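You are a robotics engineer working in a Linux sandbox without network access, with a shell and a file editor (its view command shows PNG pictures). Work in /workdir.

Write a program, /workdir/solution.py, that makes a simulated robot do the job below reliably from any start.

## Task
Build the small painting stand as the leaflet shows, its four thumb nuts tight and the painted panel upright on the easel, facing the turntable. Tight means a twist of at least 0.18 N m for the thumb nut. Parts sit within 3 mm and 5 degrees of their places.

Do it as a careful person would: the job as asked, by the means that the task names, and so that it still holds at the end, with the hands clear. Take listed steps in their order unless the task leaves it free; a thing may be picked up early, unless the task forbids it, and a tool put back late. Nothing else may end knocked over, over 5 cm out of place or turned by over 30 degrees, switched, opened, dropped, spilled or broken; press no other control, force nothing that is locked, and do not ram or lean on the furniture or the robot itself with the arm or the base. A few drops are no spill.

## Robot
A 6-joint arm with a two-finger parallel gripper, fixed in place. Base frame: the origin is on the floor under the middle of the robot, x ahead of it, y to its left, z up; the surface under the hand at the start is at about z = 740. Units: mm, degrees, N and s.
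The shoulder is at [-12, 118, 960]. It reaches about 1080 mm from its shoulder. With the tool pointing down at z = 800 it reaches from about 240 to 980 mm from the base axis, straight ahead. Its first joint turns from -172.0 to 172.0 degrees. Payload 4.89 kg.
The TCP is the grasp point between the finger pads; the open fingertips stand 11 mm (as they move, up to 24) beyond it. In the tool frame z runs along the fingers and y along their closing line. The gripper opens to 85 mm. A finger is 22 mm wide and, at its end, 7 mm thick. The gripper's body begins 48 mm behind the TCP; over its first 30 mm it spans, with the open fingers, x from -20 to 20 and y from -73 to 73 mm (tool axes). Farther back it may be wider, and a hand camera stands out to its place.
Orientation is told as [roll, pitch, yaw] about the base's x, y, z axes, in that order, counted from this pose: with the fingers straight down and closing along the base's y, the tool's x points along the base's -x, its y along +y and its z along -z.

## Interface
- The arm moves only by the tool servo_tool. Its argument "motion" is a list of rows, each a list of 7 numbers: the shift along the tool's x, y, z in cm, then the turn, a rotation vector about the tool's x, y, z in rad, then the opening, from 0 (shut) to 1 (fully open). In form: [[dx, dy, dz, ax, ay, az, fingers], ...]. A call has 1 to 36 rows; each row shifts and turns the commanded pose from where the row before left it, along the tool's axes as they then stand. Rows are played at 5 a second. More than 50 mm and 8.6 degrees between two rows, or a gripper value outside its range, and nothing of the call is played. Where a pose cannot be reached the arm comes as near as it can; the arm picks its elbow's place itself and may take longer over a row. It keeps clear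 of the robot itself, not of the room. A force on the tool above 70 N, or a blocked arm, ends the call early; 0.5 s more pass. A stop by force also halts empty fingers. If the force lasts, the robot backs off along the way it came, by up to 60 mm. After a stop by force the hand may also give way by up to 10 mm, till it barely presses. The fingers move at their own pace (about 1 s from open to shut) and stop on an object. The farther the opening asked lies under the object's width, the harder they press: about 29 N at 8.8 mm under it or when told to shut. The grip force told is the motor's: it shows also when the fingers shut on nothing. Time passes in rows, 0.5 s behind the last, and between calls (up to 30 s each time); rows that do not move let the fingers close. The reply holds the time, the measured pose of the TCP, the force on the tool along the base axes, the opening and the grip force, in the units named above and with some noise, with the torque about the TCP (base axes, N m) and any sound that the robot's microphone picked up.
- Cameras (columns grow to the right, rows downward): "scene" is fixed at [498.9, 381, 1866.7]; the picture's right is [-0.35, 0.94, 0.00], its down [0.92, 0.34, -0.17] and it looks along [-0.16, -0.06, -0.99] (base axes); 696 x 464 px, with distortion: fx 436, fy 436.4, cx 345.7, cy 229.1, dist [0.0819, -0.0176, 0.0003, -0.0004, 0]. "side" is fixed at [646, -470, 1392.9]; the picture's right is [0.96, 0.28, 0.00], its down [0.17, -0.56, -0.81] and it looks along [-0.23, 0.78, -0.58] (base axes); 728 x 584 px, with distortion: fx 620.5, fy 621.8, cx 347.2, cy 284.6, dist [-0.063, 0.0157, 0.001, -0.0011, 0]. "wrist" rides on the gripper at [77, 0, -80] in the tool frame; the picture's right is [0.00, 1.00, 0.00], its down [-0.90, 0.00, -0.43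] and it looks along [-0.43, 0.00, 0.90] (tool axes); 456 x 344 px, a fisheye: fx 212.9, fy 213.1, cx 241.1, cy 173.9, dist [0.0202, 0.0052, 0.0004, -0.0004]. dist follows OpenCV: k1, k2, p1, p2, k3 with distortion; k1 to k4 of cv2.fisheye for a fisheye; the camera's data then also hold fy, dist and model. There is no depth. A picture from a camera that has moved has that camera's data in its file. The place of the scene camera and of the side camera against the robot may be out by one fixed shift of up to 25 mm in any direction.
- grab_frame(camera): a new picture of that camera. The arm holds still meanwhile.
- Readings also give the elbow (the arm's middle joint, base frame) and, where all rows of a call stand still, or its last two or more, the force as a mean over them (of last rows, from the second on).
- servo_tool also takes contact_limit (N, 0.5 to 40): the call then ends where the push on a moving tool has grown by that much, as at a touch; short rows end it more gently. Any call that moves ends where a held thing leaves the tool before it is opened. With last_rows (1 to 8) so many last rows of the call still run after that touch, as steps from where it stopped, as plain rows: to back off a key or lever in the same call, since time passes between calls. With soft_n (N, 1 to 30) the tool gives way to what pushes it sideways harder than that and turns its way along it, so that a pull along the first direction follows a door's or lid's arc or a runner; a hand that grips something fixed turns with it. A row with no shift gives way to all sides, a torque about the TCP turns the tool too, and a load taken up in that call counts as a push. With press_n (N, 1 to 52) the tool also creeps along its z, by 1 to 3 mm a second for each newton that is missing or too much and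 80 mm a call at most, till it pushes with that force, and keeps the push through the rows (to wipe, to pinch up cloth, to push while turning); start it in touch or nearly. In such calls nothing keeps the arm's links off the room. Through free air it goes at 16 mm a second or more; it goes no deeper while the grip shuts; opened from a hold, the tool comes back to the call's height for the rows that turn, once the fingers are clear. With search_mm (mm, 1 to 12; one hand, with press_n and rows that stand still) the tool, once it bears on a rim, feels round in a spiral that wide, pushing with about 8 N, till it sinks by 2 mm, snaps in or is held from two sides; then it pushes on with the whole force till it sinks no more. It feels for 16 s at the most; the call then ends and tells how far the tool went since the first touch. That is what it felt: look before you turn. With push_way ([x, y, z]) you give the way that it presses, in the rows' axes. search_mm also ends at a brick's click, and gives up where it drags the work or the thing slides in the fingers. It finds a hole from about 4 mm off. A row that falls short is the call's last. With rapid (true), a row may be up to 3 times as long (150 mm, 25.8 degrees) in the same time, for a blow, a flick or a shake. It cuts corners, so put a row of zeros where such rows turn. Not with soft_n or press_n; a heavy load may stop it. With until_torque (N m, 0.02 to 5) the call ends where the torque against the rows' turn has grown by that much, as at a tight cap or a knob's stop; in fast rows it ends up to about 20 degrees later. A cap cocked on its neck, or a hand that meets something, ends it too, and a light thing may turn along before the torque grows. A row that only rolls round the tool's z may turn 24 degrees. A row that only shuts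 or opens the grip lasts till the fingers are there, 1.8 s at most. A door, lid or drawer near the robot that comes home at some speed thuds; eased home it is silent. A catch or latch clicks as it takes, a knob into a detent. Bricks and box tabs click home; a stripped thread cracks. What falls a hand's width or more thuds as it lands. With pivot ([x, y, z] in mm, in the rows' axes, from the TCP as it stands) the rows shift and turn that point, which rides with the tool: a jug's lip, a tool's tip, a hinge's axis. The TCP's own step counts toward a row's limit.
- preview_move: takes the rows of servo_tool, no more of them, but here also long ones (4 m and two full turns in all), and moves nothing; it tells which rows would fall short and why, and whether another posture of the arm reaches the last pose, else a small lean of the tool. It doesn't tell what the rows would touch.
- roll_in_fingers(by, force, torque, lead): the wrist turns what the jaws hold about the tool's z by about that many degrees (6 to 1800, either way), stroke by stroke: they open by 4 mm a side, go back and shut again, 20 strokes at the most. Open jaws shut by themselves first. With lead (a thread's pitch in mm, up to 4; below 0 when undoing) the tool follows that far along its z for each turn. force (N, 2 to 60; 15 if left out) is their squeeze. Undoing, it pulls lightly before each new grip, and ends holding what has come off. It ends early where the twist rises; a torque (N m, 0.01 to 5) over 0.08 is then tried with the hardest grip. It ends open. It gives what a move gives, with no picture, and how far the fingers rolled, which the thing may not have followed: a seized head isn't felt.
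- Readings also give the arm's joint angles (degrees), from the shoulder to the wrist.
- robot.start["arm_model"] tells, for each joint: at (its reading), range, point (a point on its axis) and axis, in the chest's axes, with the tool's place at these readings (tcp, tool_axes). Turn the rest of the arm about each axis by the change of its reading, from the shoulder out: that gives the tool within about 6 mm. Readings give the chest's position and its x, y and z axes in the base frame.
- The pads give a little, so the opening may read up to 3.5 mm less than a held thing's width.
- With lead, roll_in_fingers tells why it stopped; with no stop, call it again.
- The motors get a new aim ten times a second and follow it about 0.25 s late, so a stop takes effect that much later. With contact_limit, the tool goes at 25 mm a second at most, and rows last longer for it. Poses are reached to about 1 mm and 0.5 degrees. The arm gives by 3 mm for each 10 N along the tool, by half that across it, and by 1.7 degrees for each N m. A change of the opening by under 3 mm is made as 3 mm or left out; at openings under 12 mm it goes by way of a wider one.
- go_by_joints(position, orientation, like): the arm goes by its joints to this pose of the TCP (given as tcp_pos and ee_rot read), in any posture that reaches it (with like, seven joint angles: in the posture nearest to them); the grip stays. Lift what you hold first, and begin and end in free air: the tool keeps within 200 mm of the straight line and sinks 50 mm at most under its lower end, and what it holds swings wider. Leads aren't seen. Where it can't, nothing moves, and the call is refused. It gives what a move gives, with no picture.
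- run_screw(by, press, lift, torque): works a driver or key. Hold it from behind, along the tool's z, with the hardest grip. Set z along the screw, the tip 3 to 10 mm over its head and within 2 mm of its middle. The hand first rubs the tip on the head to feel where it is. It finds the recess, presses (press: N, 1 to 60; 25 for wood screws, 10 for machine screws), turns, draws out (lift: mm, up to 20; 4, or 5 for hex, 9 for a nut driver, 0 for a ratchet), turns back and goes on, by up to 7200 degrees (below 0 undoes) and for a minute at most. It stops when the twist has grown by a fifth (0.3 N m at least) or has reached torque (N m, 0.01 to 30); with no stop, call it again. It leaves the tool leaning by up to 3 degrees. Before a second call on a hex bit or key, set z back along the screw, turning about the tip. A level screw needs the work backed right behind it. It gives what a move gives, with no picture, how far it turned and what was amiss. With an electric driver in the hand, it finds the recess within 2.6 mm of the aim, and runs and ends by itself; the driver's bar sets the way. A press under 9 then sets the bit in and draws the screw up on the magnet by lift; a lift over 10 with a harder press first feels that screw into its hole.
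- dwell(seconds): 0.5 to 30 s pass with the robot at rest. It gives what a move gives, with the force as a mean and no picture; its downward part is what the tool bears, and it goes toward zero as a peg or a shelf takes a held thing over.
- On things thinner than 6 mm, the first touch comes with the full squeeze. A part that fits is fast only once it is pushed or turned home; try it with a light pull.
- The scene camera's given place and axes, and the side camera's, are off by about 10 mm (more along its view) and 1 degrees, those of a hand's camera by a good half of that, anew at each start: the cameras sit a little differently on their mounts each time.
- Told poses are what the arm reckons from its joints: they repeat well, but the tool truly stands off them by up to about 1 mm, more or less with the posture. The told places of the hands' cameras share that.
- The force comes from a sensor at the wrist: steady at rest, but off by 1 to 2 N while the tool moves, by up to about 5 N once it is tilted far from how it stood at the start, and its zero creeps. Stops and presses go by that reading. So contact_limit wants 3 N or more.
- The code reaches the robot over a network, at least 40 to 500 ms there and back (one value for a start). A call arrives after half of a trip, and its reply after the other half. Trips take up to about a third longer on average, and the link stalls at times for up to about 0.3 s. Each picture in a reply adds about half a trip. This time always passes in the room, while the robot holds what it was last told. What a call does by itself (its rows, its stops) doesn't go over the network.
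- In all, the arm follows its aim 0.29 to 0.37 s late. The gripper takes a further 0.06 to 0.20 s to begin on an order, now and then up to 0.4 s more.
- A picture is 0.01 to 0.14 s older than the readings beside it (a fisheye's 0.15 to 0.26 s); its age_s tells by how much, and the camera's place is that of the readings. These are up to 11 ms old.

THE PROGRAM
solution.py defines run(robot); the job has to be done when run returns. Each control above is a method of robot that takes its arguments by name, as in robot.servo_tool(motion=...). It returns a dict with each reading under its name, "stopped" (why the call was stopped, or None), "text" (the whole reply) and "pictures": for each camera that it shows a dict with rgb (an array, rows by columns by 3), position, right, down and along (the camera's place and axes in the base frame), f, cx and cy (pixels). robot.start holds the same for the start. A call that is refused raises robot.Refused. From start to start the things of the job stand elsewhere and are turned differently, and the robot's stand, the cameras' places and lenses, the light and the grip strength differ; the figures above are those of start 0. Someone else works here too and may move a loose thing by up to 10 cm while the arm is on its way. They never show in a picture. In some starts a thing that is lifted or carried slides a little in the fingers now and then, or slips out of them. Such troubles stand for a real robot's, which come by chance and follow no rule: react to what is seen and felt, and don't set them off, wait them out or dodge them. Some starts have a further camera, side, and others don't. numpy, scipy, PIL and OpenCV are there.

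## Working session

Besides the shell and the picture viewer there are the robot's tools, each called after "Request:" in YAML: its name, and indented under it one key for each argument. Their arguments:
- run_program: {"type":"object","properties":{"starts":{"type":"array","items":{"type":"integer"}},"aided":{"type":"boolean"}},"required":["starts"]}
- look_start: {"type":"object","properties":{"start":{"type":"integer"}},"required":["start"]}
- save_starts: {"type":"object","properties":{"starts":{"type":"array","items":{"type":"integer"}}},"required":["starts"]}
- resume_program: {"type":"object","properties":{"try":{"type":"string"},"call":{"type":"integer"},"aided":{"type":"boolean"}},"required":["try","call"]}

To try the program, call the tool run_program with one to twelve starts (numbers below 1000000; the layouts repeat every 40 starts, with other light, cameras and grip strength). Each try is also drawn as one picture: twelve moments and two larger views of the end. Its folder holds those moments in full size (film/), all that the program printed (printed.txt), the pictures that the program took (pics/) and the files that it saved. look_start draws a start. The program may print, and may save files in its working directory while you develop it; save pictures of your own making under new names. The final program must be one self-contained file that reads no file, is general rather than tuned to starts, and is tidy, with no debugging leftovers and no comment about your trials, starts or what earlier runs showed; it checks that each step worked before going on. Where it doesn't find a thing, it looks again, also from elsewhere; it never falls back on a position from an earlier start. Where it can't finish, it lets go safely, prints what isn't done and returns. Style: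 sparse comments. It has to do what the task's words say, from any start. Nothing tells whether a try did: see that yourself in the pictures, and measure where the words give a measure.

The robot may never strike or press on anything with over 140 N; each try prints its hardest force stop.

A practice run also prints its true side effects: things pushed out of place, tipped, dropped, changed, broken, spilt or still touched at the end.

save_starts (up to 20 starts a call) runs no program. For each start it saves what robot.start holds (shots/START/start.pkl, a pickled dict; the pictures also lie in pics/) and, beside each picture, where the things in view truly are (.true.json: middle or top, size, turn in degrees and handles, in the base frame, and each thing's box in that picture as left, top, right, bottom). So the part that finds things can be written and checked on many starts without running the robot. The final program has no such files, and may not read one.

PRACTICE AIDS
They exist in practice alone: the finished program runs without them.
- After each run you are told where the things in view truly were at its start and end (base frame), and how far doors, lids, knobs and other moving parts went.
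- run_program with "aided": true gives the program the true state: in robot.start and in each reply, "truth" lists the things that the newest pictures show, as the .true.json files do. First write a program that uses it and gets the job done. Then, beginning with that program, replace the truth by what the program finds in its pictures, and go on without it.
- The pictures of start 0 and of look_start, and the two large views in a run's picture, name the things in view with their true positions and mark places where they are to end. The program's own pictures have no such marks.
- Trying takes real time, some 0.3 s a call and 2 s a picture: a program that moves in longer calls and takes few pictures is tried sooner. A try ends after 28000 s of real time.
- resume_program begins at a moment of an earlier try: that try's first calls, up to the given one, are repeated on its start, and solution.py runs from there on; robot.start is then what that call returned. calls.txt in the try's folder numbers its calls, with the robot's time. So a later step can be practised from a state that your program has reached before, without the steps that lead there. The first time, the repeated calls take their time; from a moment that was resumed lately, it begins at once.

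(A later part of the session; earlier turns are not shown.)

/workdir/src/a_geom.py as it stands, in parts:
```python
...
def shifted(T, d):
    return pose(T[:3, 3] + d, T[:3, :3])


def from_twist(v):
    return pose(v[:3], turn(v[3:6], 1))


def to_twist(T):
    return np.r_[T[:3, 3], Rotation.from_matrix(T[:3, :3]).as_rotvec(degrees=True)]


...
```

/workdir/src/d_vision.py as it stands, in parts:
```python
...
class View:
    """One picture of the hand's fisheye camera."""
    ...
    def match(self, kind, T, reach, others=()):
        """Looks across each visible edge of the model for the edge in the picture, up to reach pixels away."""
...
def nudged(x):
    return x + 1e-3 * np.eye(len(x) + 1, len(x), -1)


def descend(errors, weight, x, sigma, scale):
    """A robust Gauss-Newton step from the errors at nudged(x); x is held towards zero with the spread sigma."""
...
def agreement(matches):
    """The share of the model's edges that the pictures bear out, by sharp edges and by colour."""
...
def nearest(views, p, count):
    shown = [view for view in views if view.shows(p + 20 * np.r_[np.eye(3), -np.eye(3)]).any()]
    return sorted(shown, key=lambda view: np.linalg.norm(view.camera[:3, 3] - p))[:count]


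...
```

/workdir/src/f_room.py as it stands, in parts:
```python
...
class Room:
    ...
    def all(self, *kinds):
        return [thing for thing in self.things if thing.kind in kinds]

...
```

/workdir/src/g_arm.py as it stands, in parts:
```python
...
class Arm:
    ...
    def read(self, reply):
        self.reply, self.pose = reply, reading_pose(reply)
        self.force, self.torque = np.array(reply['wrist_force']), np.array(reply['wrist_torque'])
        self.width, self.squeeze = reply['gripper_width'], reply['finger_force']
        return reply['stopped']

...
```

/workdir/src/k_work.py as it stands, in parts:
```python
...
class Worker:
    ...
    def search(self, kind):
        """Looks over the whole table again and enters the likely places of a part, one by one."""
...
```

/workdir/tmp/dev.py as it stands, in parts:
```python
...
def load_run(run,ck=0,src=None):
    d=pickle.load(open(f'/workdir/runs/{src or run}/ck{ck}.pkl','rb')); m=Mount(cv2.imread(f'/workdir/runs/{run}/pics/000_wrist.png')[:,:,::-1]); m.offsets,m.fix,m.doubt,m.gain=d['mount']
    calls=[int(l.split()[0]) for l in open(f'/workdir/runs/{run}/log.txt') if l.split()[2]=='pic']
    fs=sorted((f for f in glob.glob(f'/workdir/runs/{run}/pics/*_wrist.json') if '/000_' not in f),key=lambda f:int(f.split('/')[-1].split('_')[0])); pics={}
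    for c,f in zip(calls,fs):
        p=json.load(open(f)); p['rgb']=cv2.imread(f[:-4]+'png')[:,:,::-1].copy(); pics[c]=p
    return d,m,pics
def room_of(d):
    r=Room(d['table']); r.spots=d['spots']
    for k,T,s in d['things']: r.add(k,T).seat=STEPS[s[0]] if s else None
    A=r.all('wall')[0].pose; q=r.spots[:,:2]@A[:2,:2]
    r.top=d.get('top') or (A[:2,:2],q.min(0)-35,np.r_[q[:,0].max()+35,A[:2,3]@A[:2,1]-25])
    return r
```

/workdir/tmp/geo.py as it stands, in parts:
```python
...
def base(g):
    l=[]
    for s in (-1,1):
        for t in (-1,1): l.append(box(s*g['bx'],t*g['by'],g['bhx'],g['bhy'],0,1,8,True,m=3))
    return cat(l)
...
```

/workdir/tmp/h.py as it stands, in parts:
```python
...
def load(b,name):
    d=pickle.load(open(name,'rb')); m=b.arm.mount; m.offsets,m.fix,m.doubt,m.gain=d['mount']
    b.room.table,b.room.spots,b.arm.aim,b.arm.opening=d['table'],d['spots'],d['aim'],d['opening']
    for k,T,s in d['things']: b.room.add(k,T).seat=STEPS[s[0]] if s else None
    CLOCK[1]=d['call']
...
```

View /workdir/tmp/a.png

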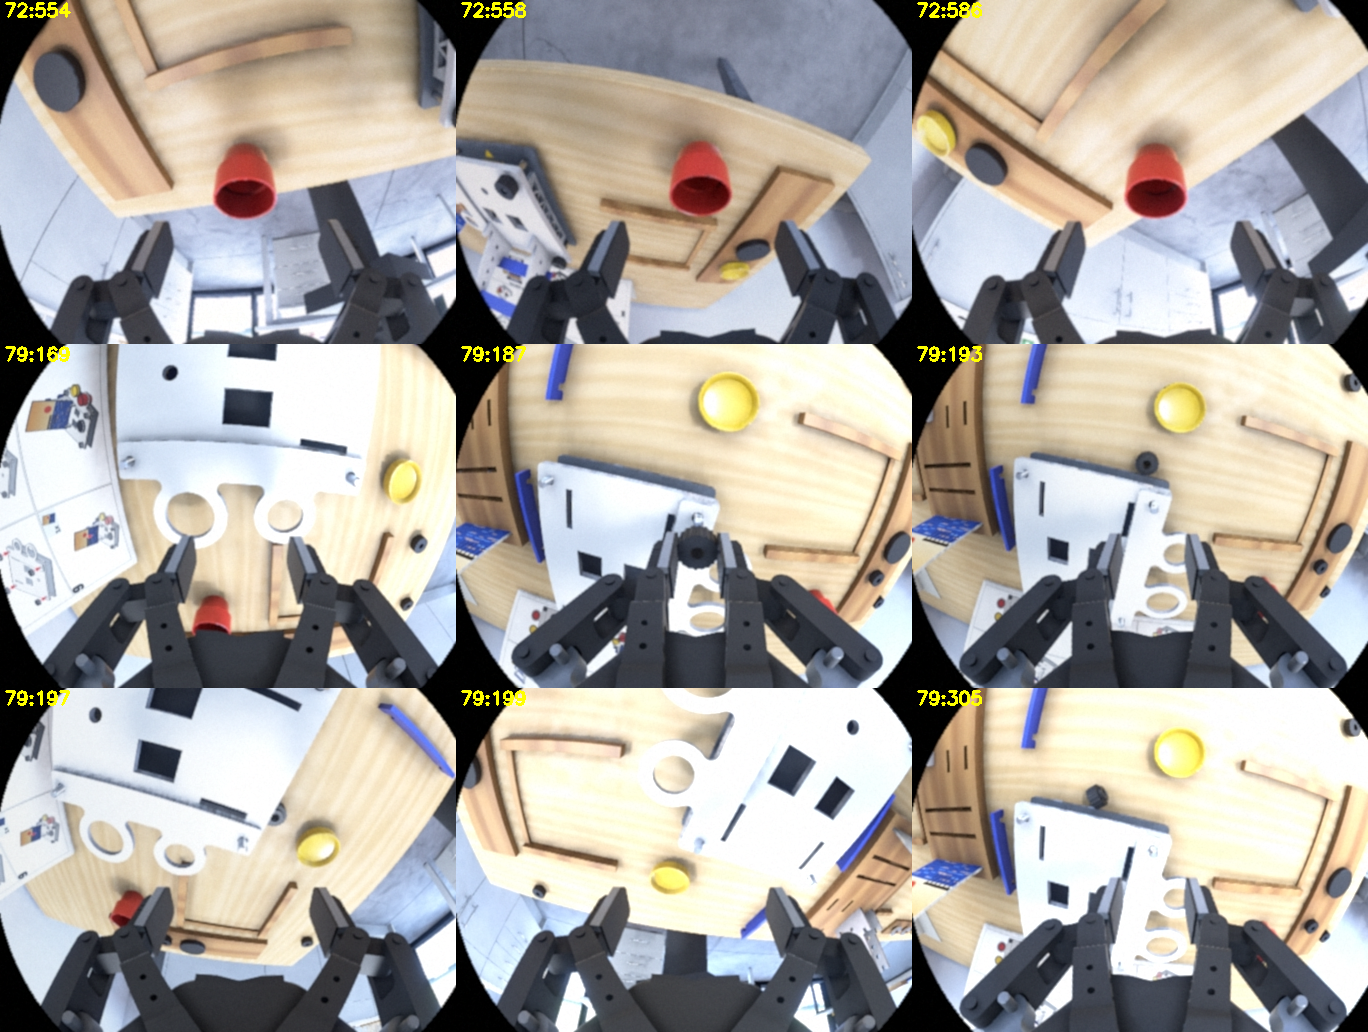

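```bash
cd /workdir && cat > tmp/st1.py <<'E'
import glob,re
for f in sorted(glob.glob('runs/02[568]_*/log.txt')+glob.glob('runs/031_*/log.txt')):
    L=open(f).read().split('\n'); step=None; out=[]; cups=[]; dish=[]; fix=None; hold=[]
    for l in L:
        w=l.split()
        if len(w)<4: continue
        if w[2]=='STEP': step=w[4]
        if w[2]=='fix': fix=' '.join(w[3:]).replace('-0. ','0 ')
        if step=='nut' and w[2]=='down': out.append(w[4])
        if step=='nut' and w[2]=='push': out.append('p'+re.search(r'(-?\d+\.\d\d) \[',l).group(1))
        if step=='nut' and w[2]=='check': out.append('|' if float(re.search(r' e(\d\.\d\d)',l).group(1))>.6 else 'X')
        if w[2]=='inspect' and w[3]=='cup': cups.append(re.search(r'e\d\.\d\d c-?\d\.\d\d',l).group(0) if 'None' not in l else 'None')
        if w[2]=='inspect' and w[3]=='dish': dish.append(re.search(r'e\d\.\d\d c-?\d\.\d\d',l).group(0) if 'None' not in l else 'None')
    print(f.split('/')[1],' '.join(out)[:110].ljust(70),'cup',cups[:2],'dish',dish[:1], (fix or '')[:70])
E
python3 tmp/st1.py
```

```text
025_start40 0.86 | 0.64 | 0.94 | 0.95 |                                            cup [] dish [] [0 0.3 -0.5 0.4 0.3 -0.1] [374.5 310.8 751.6 0. 0 122.7]
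025_start41                                                                        cup [] dish [] [-2.2 -0.9 -5.9 -0.2 0.2 -0.2] [347.8 406.7 751.1 0. 0 131.6]
025_start42                                                                        cup [] dish [] [-5.6 2.8 -3.1 -0.1 0.5 -0.2] [435.5 349.8 751.1 0. 0 25.1]
025_start43 0.81 | 1.06 | 1.18 | 0.91 |                                            cup ['e0.67 c0.62'] dish ['e0.74 c0.75'] [ 4.5 -5.4 -6.4 0. 0. -0.1] [348. 415. 751. 0 0. -65.]
025_start44 1.00 | 0.89 | 1.54 | 1.33 |                                            cup ['e0.80 c0.60'] dish ['e0.93 c0.64'] [-4.1 -3.4 0. 0.4 0.1 0. ] [368.2 485.8 751.7 0 0 -53.2]
025_start45 0.39 | 0.28 | 1.35 | 1.17 |                                            cup ['e0.68 c0.65'] dish ['e0.88 c0.68'] [-1.5 -3.6 4.9 -0.1 0.3 -0.4] [484.4 446.8 751. 0 0. -39.2]
025_start46 -0.58 0.74 | 0.68 | 1.45 | -0.34 1.43 |                                cup ['e0.68 c0.72'] dish ['e0.70 c0.61'] [ 0.1 3.2 -1.5 0. 0. -0.5] [409. 538.3 751. 0 0. 32.4]
025_start47 0.11 | 0.02 | 0.21 | 0.80 |                                            cup ['e0.71 c0.56'] dish ['e0.86 c0.60'] [ 3.6 -1.1 -0.1 -0.3 -0.7 -0.1] [583.2 28.8 751.5 0 0. -89.7]
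025_start48 6.84 p6.74 p0.94 | 0.52 | 0.69 | 0.84 |                                cup [] dish [] [ 2.7 -2.7 4. -0.2 0.6 -0.4] [341.6 417.5 750.7 0. 0 174.9]
025_start49 0.46 | 0.63 | 1.09 | 5.98 p0.88 |                                      cup ['e0.81 c0.62'] dish ['e0.70 c0.68'] [ 1. -2.5 1.1 0.3 0. 0.1] [415.2 501.9 750.8 0. 0. 55.7]
025_start50 0.57 | 0.63 | 1.12 | 1.04 |                                            cup ['e0.79 c0.66'] dish ['e0.87 c0.65'] [ 4.3 -4. 3.2 -0.1 0 -0.1] [475.5 456.8 751.1 0 0 -48.9]
025_start51 6.27 p0.27 | 0.43 | 0.75 | 0.66 |                                      cup ['e0.62 c0.63'] dish ['e0.83 c0.54'] [-7.2 0.8 -2.8 -0.7 0.4 -0.3] [476.7 480.2 750.9 0. 0 159.2]
026_start52 0.72 | 5.97 p0.97 | 1.10 | 1.17 |                                      cup ['e0.78 c0.64'] dish ['e0.65 c0.60'] [-1.2 1.8 -5.5 0. 0.2 -0.1] [386.1 545.4 750.4 0. 0. 33. ]
026_start54 1.17 | 0.90 | 6.22 p1.12 | 1.00 |                                      cup [] dish [] [ 2.1 -1.2 -0.6 -0.1 -0.3 0.6] [ 371.8 438.8 750.7 0 0 -142.4]
026_start58 0.61 | 0.97 | 0.93 | -0.89 1.37 |                                      cup ['e0.79 c0.59'] dish ['e0.78 c0.67'] [ 0.5 2.2 6.8 -0.1 0.4 -0.2] [406.6 494.5 751.3 0 0. -27.3]
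026_start59 0.41 | 0.60 | -0.05 0.58 | 1.01 |                                      cup ['e0.77 c0.65'] dish ['e0.77 c0.61'] [-6.1 2.5 13. 0 -0.3 -0.3] [370.3 476. 751.1 0 0 125.2]
026_start61 0.37 | 0.98 | 0.73 | 0.80 |                                            cup [] dish [] [-1.4 -5. -1.4 0.1 0.5 0.2] [505.5 508.5 750.8 0. 0. 69.2]
026_start62 7.04 p2.24 | 0.86 | 1.57 | -0.12 1.51 |                                cup ['e0.90 c0.77', 'e0.88 c0.79'] dish ['e0.86 c0.73'] [-1.4 -4.8 5.2 -0.2 0.2 -0.1] [731.7 80.3 751.7 0 0. -92.1]
026_start63 1.00 | 0.83 | 1.49 | 0.98 |                                            cup ['e0.81 c0.70'] dish ['e0.90 c0.68'] [ 7.4 -1.8 -1. 0.2 0 0.2] [588.4 538.7 751.3 0. 0. 47.7]
026_start76 0.70 | 0.82 | 1.38 | 1.20 |                                            cup ['e0.82 c0.62'] dish ['e0.85 c0.72'] [ 2.5 -4.7 -7.7 0.1 -0.1 0.3] [397.6 441.8 751.4 0 0 -41.8]
026_start82 0.56 | 0.26 | 0.66 | 1.08 |                                            cup ['e0.73 c0.67'] dish ['e0.84 c0.63'] [-0.7 -3.3 -9.4 0.2 0.4 0 ] [435.5 350.1 751.1 0 0 25.1]
026_start84 0.29 | 0.29 | 0.66 | 6.13 p1.83 |                                      cup ['e0.75 c0.64', 'e0.69 c0.62'] dish ['e0.91 c0.63'] [ 5.8 -2.6 -5.8 0.6 -0.6 -0.3] [368.4 484.1 751.5 0 0. -53.3]
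026_start85 0.58 | -1.06 | 0.95 | 1.41 |                                           cup ['e0.62 c0.63'] dish ['e0.79 c0.59'] [-5.9 0.1 0.3 0.9 -0.1 0.6] [485. 447.4 750.8 0 0. -39.1]
026_start88 0.18 0.38 -4.69 -2.47 -1.72                                            cup [] dish [] [-0.3 6.6 -4.6 -0.2 0.5 0.1] [342.3 418.3 751.5 0. 0 174.9]
028_start101 0.88 | 0.85 | 1.48 | 1.19 |                                            cup [] dish [] [ 1.5 1.4 1.3 -0.4 0.5 0.2] [505.9 508.2 750.8 0. 0. 69.2]
028_start53 0.83 | 1.29 | 5.90 p1.40 | 1.09 |                                      cup ['e0.76 c0.56'] dish ['e0.71 c0.50'] [-2.4 -0.8 1.9 0.2 0 0.2] [343.2 405.9 751.3 0 0. -48.8]
028_start55 -0.75 | -3.62 -1.86 | -1.42 -0.61 | 0.07 |                             cup ['e0.60 c0.60'] dish ['e0.71 c0.67'] [ 2.6 -1.3 -16. -0.2 0.6 0.6] [ 594.6 41.7 751.8 0. 0 -163.4]
028_start56 1.15 | 0.94 | 1.67 | 1.95 p1.45 |                                      cup ['e0.74 c0.62'] dish ['e0.79 c0.73'] [ 3.7 0.2 -6.3 0 -0.1 -0.3] [395.3 411.2 751.5 0 0. 117.2]
028_start57 0.50 | 0.59 | 0.92 | 1.63 |                                            cup ['e0.72 c0.63'] dish ['e0.84 c0.69'] [ 5.9 4.2 3.1 0.5 0 -0.4] [619.6 -5.5 751.3 0. 0 -89.8]
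028_start60 0.83 | 0.70 | 3.77 p3.57 | 1.22 |                                      cup ['e0.56 c0.63', 'e0.63 c0.62'] dish ['e0.70 c0.58'] [ -0.6 0.2 -16. -0.1 -0.4 0.2] [448.1 404.3 752.5 0. 0. 36. ]
028_start64 0.98 | 1.09 | 1.39 | 1.03 |                                            cup ['e0.73 c0.60'] dish ['e0.76 c0.69'] [ 3.1 0.4 -2.6 -0.4 0.4 -0.2] [435.6 415.6 750.9 0 0. -46. ]
028_start65 0.73 | 0.99 | -0.31 0.97 | 1.40 |                                      cup ['e0.81 c0.60'] dish ['e0.90 c0.63'] [ 1.5 -9.6 8.6 -0.3 0.1 0.5] [458.3 382.6 751.2 0 0 -46.6]
028_start66 0.73 | 0.96 | 0.82 | 1.16 |                                            cup ['e0.71 c0.60'] dish ['e0.88 c0.63'] [ 6.5 3.1 -7.8 -0.1 0.1 -0.5] [ 587.4 431.7 750.7 0 0 -101.6]
028_start68 0.57 | 0.86 | 6.59 p0.69 | 1.03 |                                      cup ['e0.78 c0.62'] dish ['e0.85 c0.61'] [-7.8 -6.4 3.4 0.2 0 -0.3] [368.6 419. 751.4 0 0. -43.2]
028_start69 0.44 | 0.46 | 0.45 | 0.66 |                                            cup ['e0.67 c0.59'] dish ['e0.88 c0.60'] [-0.9 6.8 6.1 0 0.1 0. ] [391.7 368.1 751.7 0 0. -37.9]
028_start70 1.20 | 0.79 | 1.03 | 1.00 |                                            cup ['e0.68 c0.62'] dish ['e0.94 c0.64'] [ 2.1 1.1 8.1 -0.7 0. 0.1] [415.9 340.1 750.9 0. 0. 135.1]
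031_start67 0.59 0.57 | 0.94 | 0.71 | 0.73 |                                       cup ['e0.73 c0.67', 'e0.77 c0.59'] dish ['e0.82 c0.65'] [ 6.8 2. -4.1 0 0.8 -0.7] [427.3 461. 751.2 0. 0 128.7]
031_start71                                                                        cup [] dish [] [ 3.5 -4.8 0 -0.5 0.6 0.3] [416.4 372.5 750.9 0. 0. -44.4]
031_start72 0.73 | 0.93 | 6.77 p1.57 | 1.53 |                                      cup ['e0.50 c0.44', 'e0.53 c0.49'] dish [] [-4. -4.1 1.2 -0.5 0.5 -0.2] [499.5 460.3 751.1 0 0. -39.7]
031_start73 0.94 | 0.43 | 0.99 | 0.77 |                                            cup ['e0.85 c0.75', 'e0.75 c0.67'] dish ['e0.80 c0.64'] [-2.2 0 -6.2 0.2 0.6 -0.1] [410.8 423.8 750.6 0. 0 118. ]
031_start74 0.13 | 0.96 | 1.17 | 6.78 p6.78 p0.78 |                                cup ['e0.62 c0.65'] dish ['e0.85 c0.61'] [ 2.2 -1.3 -7.6 -0.2 -0.3 0.3] [312.3 380.1 751.7 0 0. 8.4]
031_start75 0.59 | 0.62 | 0.54 1.16 | 0.19 0.92 |                                  cup ['e0.83 c0.72', 'e0.80 c0.70'] dish ['e0.90 c0.65'] [ 4.7 -5.9 5.9 -0.1 0 0 ] [506.4 483.6 751.7 0. 0 29.6]
031_start77 1.05 | 0.76 | 1.29 | 1.38 |                                            cup ['e0.81 c0.66'] dish ['e0.85 c0.71'] [ 0.1 -0.3 0.6 -0.6 -0.2 0.1] [447.1 488.6 750.8 0 0 -40.3]
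031_start78 0.82 | 0.89 | 1.46 | 1.07 |                                            cup ['e0.81 c0.61'] dish ['e0.84 c0.67'] [-0.2 2.3 -2.6 0.2 0.1 -0.3] [405.5 394.9 751.3 0 0. -47.1]
031_start79 3.89 p3.39 X X X -1.30 -0.91 3.49 p3.29 X X X                          cup [] dish [] [ 1.5 8.3 -10.9 -0.4 -0.7 0. ] [502. 568.5 752.6 0 0 128. ]
031_start81 1.05 | 0.81 | 0.74 | 11.63 0.85 |                                      cup ['e0.80 c0.66'] dish ['e0.84 c0.71'] [-0.8 -2.7 -3.4 0.1 0.1 0.6] [347.9 406.8 751.1 0. 0 131.6]
031_start83 1.05 | 0.47 | 0.81 | 1.26 |                                            cup ['e0.64 c0.61'] dish ['e0.78 c0.71'] [ 4.3 -1.7 6.5 -0.2 -0.2 0.1] [348.4 415.4 750.5 0 0 -65. ]
031_start86 1.32 | 1.11 | 1.72 | -0.35 1.41 |                                      cup ['e0.59 c0.62'] dish ['e0.53 c0.52'] [-1.1 -2.1 9.6 -0.1 -0.1 -0.4] [409. 538.1 749.8 0. 0. 32.4]
```

```bash
cd /workdir && cat tmp/dev.py tmp/ed.py; grep -h "search_mm" runs/02[568]_*/log.txt runs/031_*/log.txt | cut -c1-330 | sed 's/^ *//' | head -30; grep -h ' grip ' runs/028_start60/log.txt | head -3
```

```text
import pickle,glob,sys,os,json
src=''.join(open(f).read() for f in sorted(glob.glob('/workdir/src/[a-y]_*.py')))
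exec(compile(src,'lib','exec'),globals())
np.set_printoptions(suppress=True,precision=2,linewidth=170)
def P6_(T):
    e=Rotation.from_matrix(T[:3,:3]).as_euler('xyz',degrees=True); return np.r_[T[:3,3],e].round(2)
def draw(view,items,k=3,crop=None,raw=False):
    im=cv2.resize(view.rgb[:,:,::-1],None,fx=k,fy=k,interpolation=cv2.INTER_CUBIC)
    pts=[]
    for kind,T in items:
        m=view.match(kind,T,1.5,[(SHAPES[a],b) for a,b in items if b is not T])
        if not len(m.P): continue
        uv=view.project(apply(T,m.P)); pts.append(uv)
        for u,w,o in zip(uv,m.weight,m.off):
            if not raw: cv2.circle(im,tuple(np.round(((u+.5)*k-.5)*16).astype(int).tolist()),14,(0,200,0) if w>0.2 and abs(o)<.8 else (0,0,255),-1,cv2.LINE_AA,4)
    if crop and pts:
        c=(np.vstack(pts).min(0)+np.vstack(pts).max(0))/2*k
        im=cv2.getRectSubPix(im,crop,(float(c[0]),float(c[1])))
    return im
def sheet(ims,cols,name='/workdir/tmp/a.png'):
    ims=list(ims)
    while len(ims)%cols: ims.append(ims[0]*0)
    cv2.imwrite(name,np.vstack([np.hstack(ims[i:i+cols]) for i in range(0,len(ims),cols)]))
def load_survey(i):
    s=pickle.load(open(f'/workdir/shots/{i}/start.pkl','rb'))
    pics,base=pickle.load(open(f'/workdir/runs/015_start{i}/survey.pkl','rb'))
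    m=Mount(); m.offsets=[np.zeros(3)]; views=[View(p,m,85) for p in pics]
    if os.path.exists(f'/workdir/tmp/room{i}.pkl'):
        items,table,m.fix=pickle.load(open(f'/workdir/tmp/room{i}.pkl','rb')); m.doubt=2
    else: items=None
    return s,views,base,items
def load_run(run,ck=0,src=None):
    d=pickle.load(open(f'/workdir/runs/{src or run}/ck{ck}.pkl','rb')); m=Mount(cv2.imread(f'/workdir/runs/{run}/pics/000_wrist.png')[:,:,::-1]); m.offsets,m.fix,m.doubt,m.gain=d['mount']
    calls=[int(l.split()[0]) for l in open(f'/workdir/runs/{run}/log.txt') if l.split()[2]=='pic']
    fs=sorted((f for f in glob.glob(f'/workdir/runs/{run}/pics/*_wrist.json') if '/000_' not in f),key=lambda f:int(f.split('/')[-1].split('_')[0])); pics={}
    for c,f in zip(calls,fs):
        p=json.load(open(f)); p['rgb']=cv2.imread(f[:-4]+'png')[:,:,::-1].copy(); pics[c]=p
    return d,m,pics
def room_of(d):
    r=Room(d['table']); r.spots=d['spots']
    for k,T,s in d['things']: r.add(k,T).seat=STEPS[s[0]] if s else None
    A=r.all('wall')[0].pose; q=r.spots[:,:2]@A[:2,:2]
    r.top=d.get('top') or (A[:2,:2],q.min(0)-35,np.r_[q[:,0].max()+35,A[:2,3]@A[:2,1]-25])
    return r
def sub(f,a,b):
    f='/workdir/src/'+f+('' if f.endswith('.py') else '.py')
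    s=open(f).read(); assert a in s,(f,a[:70]); open(f,'w').write(s.replace(a,b,1))
def swap(f,start,end,new):
    f='/workdir/src/'+f+('' if f.endswith('.py') else '.py'); s=open(f).read(); i=s.index(start); j=s.index(end,i+1) if end else len(s)
    open(f,'w').write(s[:i]+new+s[j:])
59   164 push {'search_mm': 3} the tool went since the first touch: [-0.8, -2.1, -0.8] 2.32 [ 1.8 -1. 2.3 -0.1 -0.8 -1.1] [-0.2 3.3 6.8]
59   160 push {'search_mm': 3} the tool went since the first touch: [1.8, -1.3, -4.0] stopped in row 10: it sank and bears again, or is held from two sides; the commanded pose is now the measured one -0.75 [ 0.6 0.6 -0.7 -0.5 1.2 0. ] [0.1 1.4 0.8]
632  1462 push {'search_mm': 3} the tool went since the first touch: [2.9, 0.7, -0.3] 6.66 [-6.8 2. 2.7 1.5 0.1 0.3] [ 0.1 -0.1 6.8]
633  1479 push {'search_mm': 3} the tool went since the first touch: [0.8, -1.7, -0.6] 6.16 [-6.4 1.2 4.4 1.6 -0.3 0.7] [2.3 0.4 6.6]
154   306 push {'search_mm': 4} the tool went since the first touch: [1.2, 0.0, -6.1] stopped in row 10: it sank and bears again, or is held from two sides; the commanded pose is now the measured one 0.94 [-0.3 -0.5 0.9 -0.2 -0. 0.2] [ 0.3 -0.5 1. ]
506  1044 push {'search_mm': 4} the tool went since the first touch: [1.6, 1.0, -11.8] stopped in row 10: it sank and bears again, or is held from two sides; the commanded pose is now the measured one 5.28 [-1.1 -2.9 5.4 -0.7 0.1 0.4] [ 0.1 -0.2 1.1]
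570  1263 push {'search_mm': 3} the tool went since the first touch: [0.8, 2.5, -0.3] 13.69 [ 1.1 1. 13.7 -0.2 0.2 -0.6] [ 2.3 -3.3 9.4]
571  1280 push {'search_mm': 3} the tool went since the first touch: [-1.2, -2.2, -0.4] 13.29 [-0.3 0.6 13.3 -0. -0.2 -0.8] [ 3.3 -2.4 9. ]
583  1322 push {'search_mm': 4} the tool went since the first touch: [-0.4, -0.3, -0.3] 13.09 [-0.3 -1.1 13.1 -0.3 0. -0.2] [ 2.2 -3. 9. ]
584  1338 push {'search_mm': 4} the tool went since the first touch: [0.1, -1.1, -0.2] 12.79 [-0.6 -1.2 12.8 0.1 -0.3 -0.6] [-0.3 2.1 8.6]
596  1380 push {'search_mm': 6} the tool went since the first touch: [3.9, 0.5, -0.4] 12.19 [ 2.8 -0.4 12. 1.1 0.1 -0. ] [-5.5 3.9 10.2]
597  1397 push {'search_mm': 6} the tool went since the first touch: [3.8, 2.7, -0.6] 11.79 [ 6.4 -1.8 11.7 0.8 0.5 -0.7] [-7.1 2.9 10.7]
608  1436 push {'search_mm': 3} the tool went since the first touch: [1.5, 1.8, -0.6] 22.46 [-0. 2.1 22.5 0. -0.1 -1. ] [-0.1 -1.6 9.1]
609  1453 push {'search_mm': 3} the tool went since the first touch: [1.9, -1.5, -0.4] 22.16 [ 1.6 3.5 22.1 0.7 0.3 -1. ] [0.4 0.9 6.5]
788  1753 push {'search_mm': 3} the tool went since the first touch: [1.7, 1.7, -7.9] stopped in row 10: it sank and bears again, or is held from two sides; the commanded pose is now the measured one -1.55 [-0.6 -2.5 -1.5 -1.1 -0. -0. ] [ 0.4 -0.7 0.6]
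771  1690 push {'search_mm': 3} the tool went since the first touch: [1.4, 0.7, -7.9] stopped in row 10: it sank and bears again, or is held from two sides; the commanded pose is now the measured one -1.41 [ 1. -2. -1.4 -1. -0.3 0.1] [0. 0. 1.2]
110   247 push {'search_mm': 3} the tool went since the first touch: [-0.3, 4.2, -24.6] stopped in row 10: it sank and bears again, or is held from two sides; the commanded pose is now the measured one -0.61 [ 0.3 -3.4 -0.7 2.5 0.2 -0. ] [ 0.4 -0.6 -2.2]
162   365 push {'search_mm': 3} the tool went since the first touch: [-1.1, 1.5, -19.2] stopped in row 10: it sank and bears again, or is held from two sides; the commanded pose is now the measured one -0.67 [ 1.7 -1.5 -3.1 -1.8 0.9 -0.5] [ 1.3 -1.5 2.2]
638  1577 push {'search_mm': 3} the tool went since the first touch: [1.2, 0.6, -8.0] stopped in row 10: it sank and bears again, or is held from two sides; the commanded pose is now the measured one -1.82 [-0.6 -2. -1.8 -0.7 0.2 0. ] [0.1 0.6 1.8]
536  1201 push {'search_mm': 3} the tool went since the first touch: [1.8, -0.1, -12.0] stopped in row 10: it sank and bears again, or is held from two sides; the commanded pose is now the measured one -0.19 [-0.6 -4.3 0. -1.1 -0.5 0. ] [1.5 0.1 0.5]
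593  1391 push {'search_mm': 3} the tool went since the first touch: [1.2, 1.8, 0.3] -0.86 [-0.6 2.5 -0.6 0.3 -0.7 -1. ] [-6.1 -0.6 3.6]
622  1468 push {'search_mm': 3} the tool went since the first touch: [-1.8, 0.8, 0.1] 13.40 [ 0.3 -0.2 13.4 -0.2 0.6 0.8] [2. 1.8 7.2]
623  1485 push {'search_mm': 3} the tool went since the first touch: [-2.3, 0.6, 0.3] 13.60 [ 2.6 0.6 13.7 -0.4 0.5 -0.1] [3.7 1.5 5.3]
640  1536 push {'search_mm': 4} the tool went since the first touch: [-0.1, 0.0, 0.0] 13.00 [-1. -0.8 13. -0.2 0.3 0.5] [1.8 1.5 5. ]
641  1553 push {'search_mm': 4} the tool went since the first touch: [-0.3, -0.3, 0.1] 13.00 [-1. -0.8 13.1 -0.4 0.3 0.1] [2.5 1.9 3.2]
658  1604 push {'search_mm': 4} the tool went since the first touch: [1.0, -0.4, 0.1] 13.10 [-1.3 -1.7 13.2 -0.3 -0.2 0.3] [2.7 2.1 5.6]
659  1621 push {'search_mm': 4} the tool went since the first touch: [-2.0, -1.0, 0.4] 13.40 [-1.1 0.1 13.5 -0.4 -0. 0.7] [2.8 2.2 6.9]
676  1672 push {'search_mm': 6} the tool went since the first touch: [-1.1, -4.7, 0.7] 13.80 [-2.4 1.2 14. -1.1 -0.2 0.2] [4.2 5.4 8.7]
677  1689 push {'search_mm': 6} the tool went since the first touch: [2.7, 2.4, -1.0] 12.80 [-2.4 0.7 12.8 0.3 -0.4 0.3] [-0.2 2. 5.6]
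690  1731 push {'search_mm': 3} the tool went since the first touch: [0.5, 1.5, -0.2] 13.07 [-0.4 1.4 13.1 -0.3 -0.1 0.9] [-2.6 -2.1 5.7]
 46   136 grip 5.90 22.30 [ 0.3 -0.7 -0.1] [ 0.1 0.2 -0.1 -0.1 0.1 -0.2]
 70   189 grip 5.90 22.40 [ 0. -0.4 0.2] [ 0.2 0.2 0.3 -0.1 0.1 -0.1]
 95   240 grip 24.10 23.70 [ 0.1 -1.4 0.3] [-0.1 0. -0. 0.1 -0.1 0. ]
```

```bash
cd /workdir && ls shots/39 shots/39/pics; python3 -c "
import json
d=json.load(open('shots/39/pics/000_scene.true.json')); print(json.dumps(d)[:700])"
cat > tmp/cal1.py <<'E'
exec(open('/workdir/tmp/dev.py').read())
note=lambda *a:None
def calibrate2(mount,bodies,views,bias=0.5,zfix=None):
    free=np.array([30,30,30,0,0,10.0]); n=len(bodies)
    def unpack(v): return mount0@from_twist(v[:6]),[T@from_twist(v[6*k+6:6*k+12]) for k,(_,T) in enumerate(bodies)]
    def errors(v):
        fix,poses=unpack(v)
        return np.concatenate([m.errors(poses[k],m.view.told@fix)+v[6+6*n+k] for k,m in matches])
    mount0=mount.fix
    x,sigma=np.zeros(6+7*n),np.r_[[8]*3,[.8]*3,np.tile(free,n),[bias]*n]
    if zfix is not None:
        bodies=[(bodies[0][0],shifted(bodies[0][1],Z*(zfix-bodies[0][1][2,3])))]+bodies[1:]; sigma[8]=0
    vs=[(k,view) for k,(kind,T) in enumerate(bodies) for view in nearest(views,T[:3,3],11 if kind=='base' else 8)]
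    vs=[(k,v) for k,v in vs if agreement([v.match(bodies[k][0],bodies[k][1],2.5)])[0]>.4]
    for scale,reach in ((1,3),(.5,2.5),(.4,1.5),(.4,1.5)):
        mount.fix,poses=unpack(x)
        matches=[(k,v.match(bodies[k][0],poses[k],reach)) for k,v in vs]
        x=descend(np.array([errors(v) for v in nudged(x)]),np.hstack([m.weight for _,m in matches]),x,sigma,scale)
    mount.fix,poses=unpack(x)
    e=errors(x); w=np.hstack([m.weight for _,m in matches])
    return poses,x[-n:],np.sqrt((w*np.minimum(e*e,1)).sum()/w.sum())
def setup(run):
    d,m,pics=load_run(run); r=room_of(d)
    views=[View(p,m,85) for c,p in pics.items() if c<=d['call']]
    return d,m,pics,r,views
def truth(run,name):
    k=int(run.split('start')[1])%40
    t=json.load(open(f'/workdir/shots/{k}/pics/000_scene.true.json')); t=t if isinstance(t,list) else t.get('things',t)
    return np.array([x for x in t if name in x['name']][0]['middle'])
if __name__=='__main__':
  for run in sys.argv[1:]:
    run=os.path.basename(run)
    if not os.path.exists(f'/workdir/runs/{run}/ck0.pkl'): continue
    d,m,pics,r,views=setup(run); f0=m.fix.copy()
    bodies=[(t.kind,t.pose) for t in r.all('base','deck')]
    s=run.ljust(13)
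    for bias in (0,.5):
        m.fix=f0.copy(); poses,b,rms=calibrate2(m,bodies,views,bias)
        s+=f' | fix {to_twist(m.fix)[:3].round(1)} z {poses[0][2,3]:.1f} {poses[1][2,3]:.1f} b {b.round(2)} rms {rms:.3f}'
    print(s,flush=True)
E
(python3 tmp/cal1.py runs/031_start{79,86,72,74,75,77} > tmp/o1 &  python3 tmp/cal1.py runs/028_start{60,55,65,69} runs/026_start{59,52} > tmp/o2; wait); cat tmp/o1 tmp/o2
```

```text
shots/39:
pics
start.pkl

shots/39/pics:
000_scene.json
000_scene.png
000_scene.true.json
000_side.json
000_side.png
000_side.true.json
000_wrist.json
000_wrist.png
000_wrist.true.json
{"time_s": 0.0, "things": [{"name": "steel base plate", "centre": [503.0, 568.0, 772.0], "size": [170.0, 210.0, 64.0], "yaw": 128.0, "tilt": 0, "foot_top_z": [740.0, 804.0], "box": [312, 77, 388, 172]}, {"name": "truss rib", "centre": [479.0, 293.0, 768.0], "size": [6.0, 144.0, 31.0], "yaw": -43.0, "tilt": 0, "foot_top_z": [753.0, 784.0], "box": [431, 175, 445, 240]}, {"name": "truss rib", "centre": [508.0, 265.0, 768.0], "size": [6.0, 144.0, 31.0], "yaw": -43.0, "tilt": 0, "foot_top_z": [753.0, 784.0], "box": [449, 173, 463, 237]}, {"name": "deck plate", "centre": [260.0, 666.0, 758.0], "size": [170.0, 210.0, 8.0], "yaw": -45.0, "tilt": 0, "foot_top_z": [754.0, 762.0], "box": [208, 130, 291
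031_start79   | fix [  1.5   8.3 -10.9] z 752.6 763.2 b [-0.  0.] rms 0.346 | fix [  1.6   8.4 -10.8] z 752.6 762.9 b [-0.06  0.18] rms 0.317
031_start86   | fix [-1.  -2.1  9.5] z 749.9 760.6 b [-0.  0.] rms 0.365 | fix [-1.  -1.9  9.3] z 750.2 760.7 b [-0.03  0.19] rms 0.338
031_start72   | fix [-3.9 -4.   1.2] z 751.1 762.0 b [-0.  0.] rms 0.308 | fix [-4.  -4.   1.2] z 751.2 762.0 b [-0.05  0.01] rms 0.308
031_start74   | fix [ 2.2 -1.4 -7.6] z 751.6 762.3 b [-0.  0.] rms 0.304 | fix [ 2.2 -1.2 -7.7] z 751.8 762.3 b [-0.08  0.03] rms 0.296
031_start75   | fix [ 4.8 -5.8  5.9] z 751.7 762.6 b [-0.  0.] rms 0.320 | fix [ 4.8 -5.7  6. ] z 751.8 762.5 b [-0.06  0.01] rms 0.319
031_start77   | fix [ 0.1 -0.2  0.7] z 750.9 761.7 b [-0.  0.] rms 0.363 | fix [ 0.2 -0.   0.6] z 751.1 761.7 b [-0.07  0.23] rms 0.338
028_start60   | fix [ -0.5   0.2 -16. ] z 752.6 763.3 b [-0.  0.] rms 0.279 | fix [ -0.5   0.3 -16.1] z 752.7 763.3 b [-0.05  0.02] rms 0.277
028_start55   | fix [  2.8  -1.4 -15.9] z 751.9 763.3 b [-0.  0.] rms 0.295 | fix [  2.8  -1.3 -16. ] z 751.9 763.3 b [-0.    0.09] rms 0.289
028_start65   | fix [  1.5 -10.    8.9] z 750.8 761.6 b [-0.  0.] rms 0.299 | fix [  1.5 -10.    8.9] z 750.8 761.6 b [-0.01  0.03] rms 0.299
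028_start69   | fix [-0.9  6.9  6. ] z 751.8 762.5 b [-0.  0.] rms 0.295 | fix [-0.8  6.9  6. ] z 751.9 762.5 b [-0.03  0.14] rms 0.280
026_start59   | fix [-6.   2.4 13.2] z 750.9 761.9 b [-0.  0.] rms 0.313 | fix [-6.   2.4 13.2] z 750.9 761.8 b [-0.03  0.1 ] rms 0.303
026_start52   | fix [-1.1  1.8 -5.5] z 750.4 761.5 b [-0.  0.] rms 0.295 | fix [-1.1  1.8 -5.6] z 750.5 761.5 b [-0.04  0.18] rms 0.271
```

```bash
cd /workdir && cat > tmp/cal2.py <<'E'
exec(open('/workdir/tmp/dev.py').read())
import re
rows=[]
for f in sorted(glob.glob('/workdir/runs/02[568]_*/ck0.pkl')+glob.glob('/workdir/runs/031_*/ck0.pkl')):
    d=pickle.load(open(f,'rb')); run=f.split('/')[-2]
    off=np.median(d['mount'][0],axis=0); base=[T for k,T,s in d['things'] if k=='base'][0]
    k=int(run.split('start')[1])%40
    t=json.load(open(f'/workdir/shots/{k}/pics/000_scene.true.json'))['things']; c=np.array([x for x in t if 'base' in x['name']][0]['centre'])-(0,0,21)
    L=open(f'/workdir/runs/{run}/log.txt').read().split('\n'); step=None; hx=[]
    for l in L:
        w=l.split()
        if len(w)<4: continue
        if w[2]=='STEP': step=w[4]
        if w[2]=='hold' and step in('deck','ring','nut','cup','turntable'):
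            hx.append([float(v) for v in re.search(r'd\[([^\]]*)\]',l).group(1).split()[:2]])
    h=np.median(hx,axis=0) if hx else np.zeros(2)
    rows.append(np.r_[off,base[:3,3]-c,to_twist(d['mount'][1])[:3],h]); print(run.ljust(13),'off',off.round(1),'err',(base[:3,3]-c).round(1),'fix',to_twist(d['mount'][1]).round(1),'hold',h)
print(np.corrcoef(np.array(rows).T).round(2))
E
python3 tmp/cal2.py
```

```text
025_start40   off [0.4 1.  0.1] err [ 0.5 -0.2  0.6] fix [-0.   0.3 -0.5  0.4  0.3 -0.1] hold [ 0.   -0.15]
025_start41   off [-1.6  0.2  0.3] err [-0.2 -0.3  0.1] fix [-2.2 -0.9 -5.9 -0.2  0.2 -0.2] hold [0. 0.]
025_start42   off [-0.3  1.5  0.3] err [-0.5 -0.2  0.1] fix [-5.6  2.8 -3.1 -0.1  0.5 -0.2] hold [-0.3  0.2]
025_start43   off [ 0.3 -1.4  0.2] err [-0.  0.  0.] fix [ 4.5 -5.4 -6.4  0.   0.  -0.1] hold [-0.4  0.1]
025_start44   off [1.  0.1 0.2] err [0.2 0.8 0.7] fix [-4.1 -3.4  0.   0.4  0.1  0. ] hold [ 0.05 -0.05]
025_start45   off [ 1.1 -0.1  0.1] err [-0.6 -0.2  0. ] fix [-1.5 -3.6  4.9 -0.1  0.3 -0.4] hold [-0.5  0.1]
025_start46   off [ 0.  -1.1  0.2] err [-0.   1.3 -0. ] fix [ 0.1  3.2 -1.5  0.   0.  -0.5] hold [0.1 0.3]
025_start47   off [-1.1 -0.6  0.2] err [ 0.2 -1.2  0.5] fix [ 3.6 -1.1 -0.1 -0.3 -0.7 -0.1] hold [-0.7  0. ]
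025_start48   off [-0.3 -1.6  0.3] err [-0.4 -0.5 -0.3] fix [ 2.7 -2.7  4.  -0.1  0.6 -0.4] hold [-0.1  0. ]
025_start49   off [-1.  -1.   0.3] err [ 0.2  0.9 -0.2] fix [ 1.  -2.5  1.1  0.3  0.   0.1] hold [-0.1  0. ]
025_start50   off [ 1.3 -0.1  0.2] err [ 0.5 -0.2  0.1] fix [ 4.3 -4.   3.2 -0.1 -0.  -0.1] hold [-0.15  0.  ]
025_start51   off [-0.  -1.4  0.1] err [-0.3  0.2 -0.1] fix [-7.2  0.8 -2.8 -0.7  0.4 -0.3] hold [-0.2  0. ]
026_start52   off [-0.2 -1.1  0.2] err [ 0.1  0.4 -0.6] fix [-1.2  1.8 -5.5  0.   0.2 -0.1] hold [0.05 0.1 ]
026_start54   off [-1.2 -0.7  0.2] err [-0.2 -0.2 -0.3] fix [ 2.1 -1.2 -0.6 -0.1 -0.3  0.6] hold [-0.15 -0.1 ]
026_start58   off [-1.5  0.5  0.3] err [0.6 0.5 0.3] fix [ 0.5  2.2  6.8 -0.1  0.4 -0.2] hold [0.3 0.1]
026_start59   off [-0.9 -1.4  0.3] err [-0.7 -0.   0.1] fix [-6.1  2.5 13.  -0.  -0.3 -0.3] hold [-0.1 -0.2]
026_start61   off [-0.7 -0.7  0.1] err [-0.5  0.5 -0.2] fix [-1.4 -5.  -1.4  0.1  0.5  0.2] hold [-0.15  0.1 ]
026_start62   off [-0.9  0.7  0.2] err [0.7 0.3 0.7] fix [-1.4 -4.8  5.2 -0.2  0.2 -0.1] hold [0. 0.]
026_start63   off [-0.6 -0.8  0.2] err [ 0.4 -0.3  0.3] fix [ 7.4 -1.8 -1.   0.2 -0.   0.2] hold [-0.1  0.1]
026_start76   off [-0.9  0.5  0.1] err [ 0.6 -0.2  0.4] fix [ 2.5 -4.7 -7.7  0.1 -0.1  0.3] hold [-0.05  0.1 ]
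026_start82   off [0.1 1.5 0.3] err [-0.5  0.1  0.1] fix [-0.7 -3.3 -9.4  0.2  0.4 -0. ] hold [-0.2  0.1]
026_start84   off [-0.5  1.6  0.3] err [ 0.4 -0.9  0.5] fix [ 5.8 -2.6 -5.8  0.6 -0.6 -0.3] hold [-0.2  0. ]
026_start85   off [-0.6  1.3  0.2] err [-0.   0.4 -0.2] fix [-5.9  0.1  0.3  0.9 -0.1  0.6] hold [0.1 0.1]
026_start88   off [-0.1  1.3  0.2] err [0.3 0.3 0.5] fix [-0.3  6.6 -4.6 -0.2  0.5  0.1] hold [-0.1  0. ]
028_start101  off [ 1.  -0.1  0.1] err [-0.1  0.2 -0.2] fix [ 1.5  1.4  1.3 -0.4  0.5  0.2] hold [0. 0.]
028_start53   off [1.7 0.3 0.3] err [-0.8 -0.1  0.3] fix [-2.4 -0.8  1.9  0.2 -0.   0.2] hold [-0.3 -0.1]
028_start55   off [ 0.9 -0.  -1.4] err [-0.4  0.7  0.8] fix [  2.6  -1.3 -16.   -0.2   0.6   0.6] hold [0.55 0.1 ]
028_start56   off [0.1 1.6 0.3] err [-0.7  0.2  0.5] fix [ 3.7  0.2 -6.3 -0.  -0.1 -0.3] hold [-0.2   0.25]
028_start57   off [0.  1.5 0.2] err [-1.4  0.5  0.3] fix [ 5.9  4.2  3.1  0.5 -0.  -0.4] hold [-0.8  0. ]
028_start60   off [-1.5  0.2 -1.6] err [ 0.1 -0.7  1.5] fix [ -0.6   0.2 -16.   -0.1  -0.4   0.2] hold [ 0.  -0.1]
028_start64   off [ 0.9 -1.3  0.3] err [ 0.6 -0.4 -0.1] fix [ 3.1  0.4 -2.6 -0.4  0.4 -0.2] hold [-0.3 -0.1]
028_start65   off [ 1.  -0.4  0.2] err [0.3 1.6 0.2] fix [ 1.5 -9.6  8.6 -0.3  0.1  0.5] hold [0.3 0.1]
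028_start66   off [-0.6 -1.2  0.2] err [-0.6 -0.3 -0.3] fix [ 6.5  3.1 -7.8 -0.1  0.1 -0.5] hold [-0.15 -0.4 ]
028_start68   off [-0.3  1.2  0.2] err [ 0.6 -0.   0.4] fix [-7.8 -6.4  3.4  0.2 -0.  -0.3] hold [-0.05 -0.2 ]
028_start69   off [0.5 1.4 0.2] err [-0.3  0.1  0.7] fix [-0.9  6.8  6.1 -0.   0.1  0. ] hold [-0.3  0. ]
028_start70   off [1.  1.2 0.3] err [-0.1 -0.9 -0.1] fix [ 2.1  1.1  8.1 -0.7  0.   0.1] hold [-0.1 -0.1]
031_start67   off [-0.1  1.4  0.3] err [0.3 0.  0.2] fix [ 6.8  2.  -4.1 -0.   0.8 -0.7] hold [-0.1   0.15]
031_start71   off [1.1 0.5 0.2] err [ 0.4  0.5 -0.1] fix [ 3.5 -4.8 -0.  -0.5  0.6  0.3] hold [-0.2  0.1]
031_start72   off [-1.5  0.8  0.2] err [0.5 0.3 0.1] fix [-4.  -4.1  1.2 -0.5  0.5 -0.2] hold [-0.05 -0.05]
031_start73   off [-0.8 -1.   0.2] err [ 0.8 -0.2 -0.4] fix [-2.2 -0.  -6.2  0.2  0.6 -0.1] hold [-0.1  0. ]
031_start74   off [-1.   0.9  0.2] err [-0.7 -0.9  0.7] fix [ 2.2 -1.3 -7.6 -0.2 -0.3  0.3] hold [-0.3   0.05]
031_start75   off [-1.1 -0.3  0.2] err [-1.6 -0.4  0.7] fix [ 4.7 -5.9  5.9 -0.1 -0.  -0. ] hold [-0.6 -0.2]
031_start77   off [-0.6 -1.4  0.3] err [ 0.1  0.6 -0.2] fix [ 0.1 -0.3  0.6 -0.6 -0.2  0.1] hold [ 0.05 -0.2 ]
031_start78   off [1.  0.8 0.2] err [-0.5 -0.1  0.3] fix [-0.2  2.3 -2.6  0.2  0.1 -0.3] hold [-0.1 -0.4]
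031_start79   off [-0.1 -1.4 -0.3] err [-1.   0.5  1.6] fix [  1.5   8.3 -10.9  -0.4  -0.7   0. ] hold [-1.  -0.1]
031_start81   off [ 0.2 -1.6  0.2] err [-0.1 -0.2  0.1] fix [-0.8 -2.7 -3.4  0.1  0.1  0.6] hold [-0.1  0. ]
031_start83   off [-1.4  0.4  0.3] err [ 0.4  0.4 -0.5] fix [ 4.3 -1.7  6.5 -0.2 -0.2  0.1] hold [0.1 0. ]
031_start86   off [ 1.1 -1.1  0.3] err [ 0.   1.1 -1.2] fix [-1.1 -2.1  9.6 -0.1 -0.1 -0.4] hold [0.2 0.1]
[[ 1.    0.03  0.03 -0.1   0.21 -0.1   0.02 -0.01  0.12  0.    0.05]
 [ 0.03  1.    0.05  0.03 -0.14  0.31 -0.02  0.08 -0.03  0.01  0.15]
 [ 0.03  0.05  1.    0.05  0.01 -0.54 -0.02 -0.05  0.56 -0.18  0.02]
 [-0.1   0.03  0.05  1.    0.06 -0.15 -0.05 -0.27  0.04  0.5   0.14]
 [ 0.21 -0.14  0.01  0.06  1.   -0.23 -0.19 -0.05  0.21  0.41  0.31]
 [-0.1   0.31 -0.54 -0.15 -0.23  1.    0.07  0.16 -0.4  -0.29 -0.12]
 [ 0.02 -0.02 -0.02 -0.05 -0.19  0.07  1.   -0.01 -0.16 -0.21  0.05]
 [-0.01  0.08 -0.05 -0.27 -0.05  0.16 -0.01  1.   -0.18 -0.24 -0.12]
 [ 0.12 -0.03  0.56  0.04  0.21 -0.4  -0.16 -0.18  1.    0.05 -0.1 ]
 [ 0.    0.01 -0.18  0.5   0.41 -0.29 -0.21 -0.24  0.05  1.    0.16]
 [ 0.05  0.15  0.02  0.14  0.31 -0.12  0.05 -0.12 -0.1   0.16  1.  ]]
```

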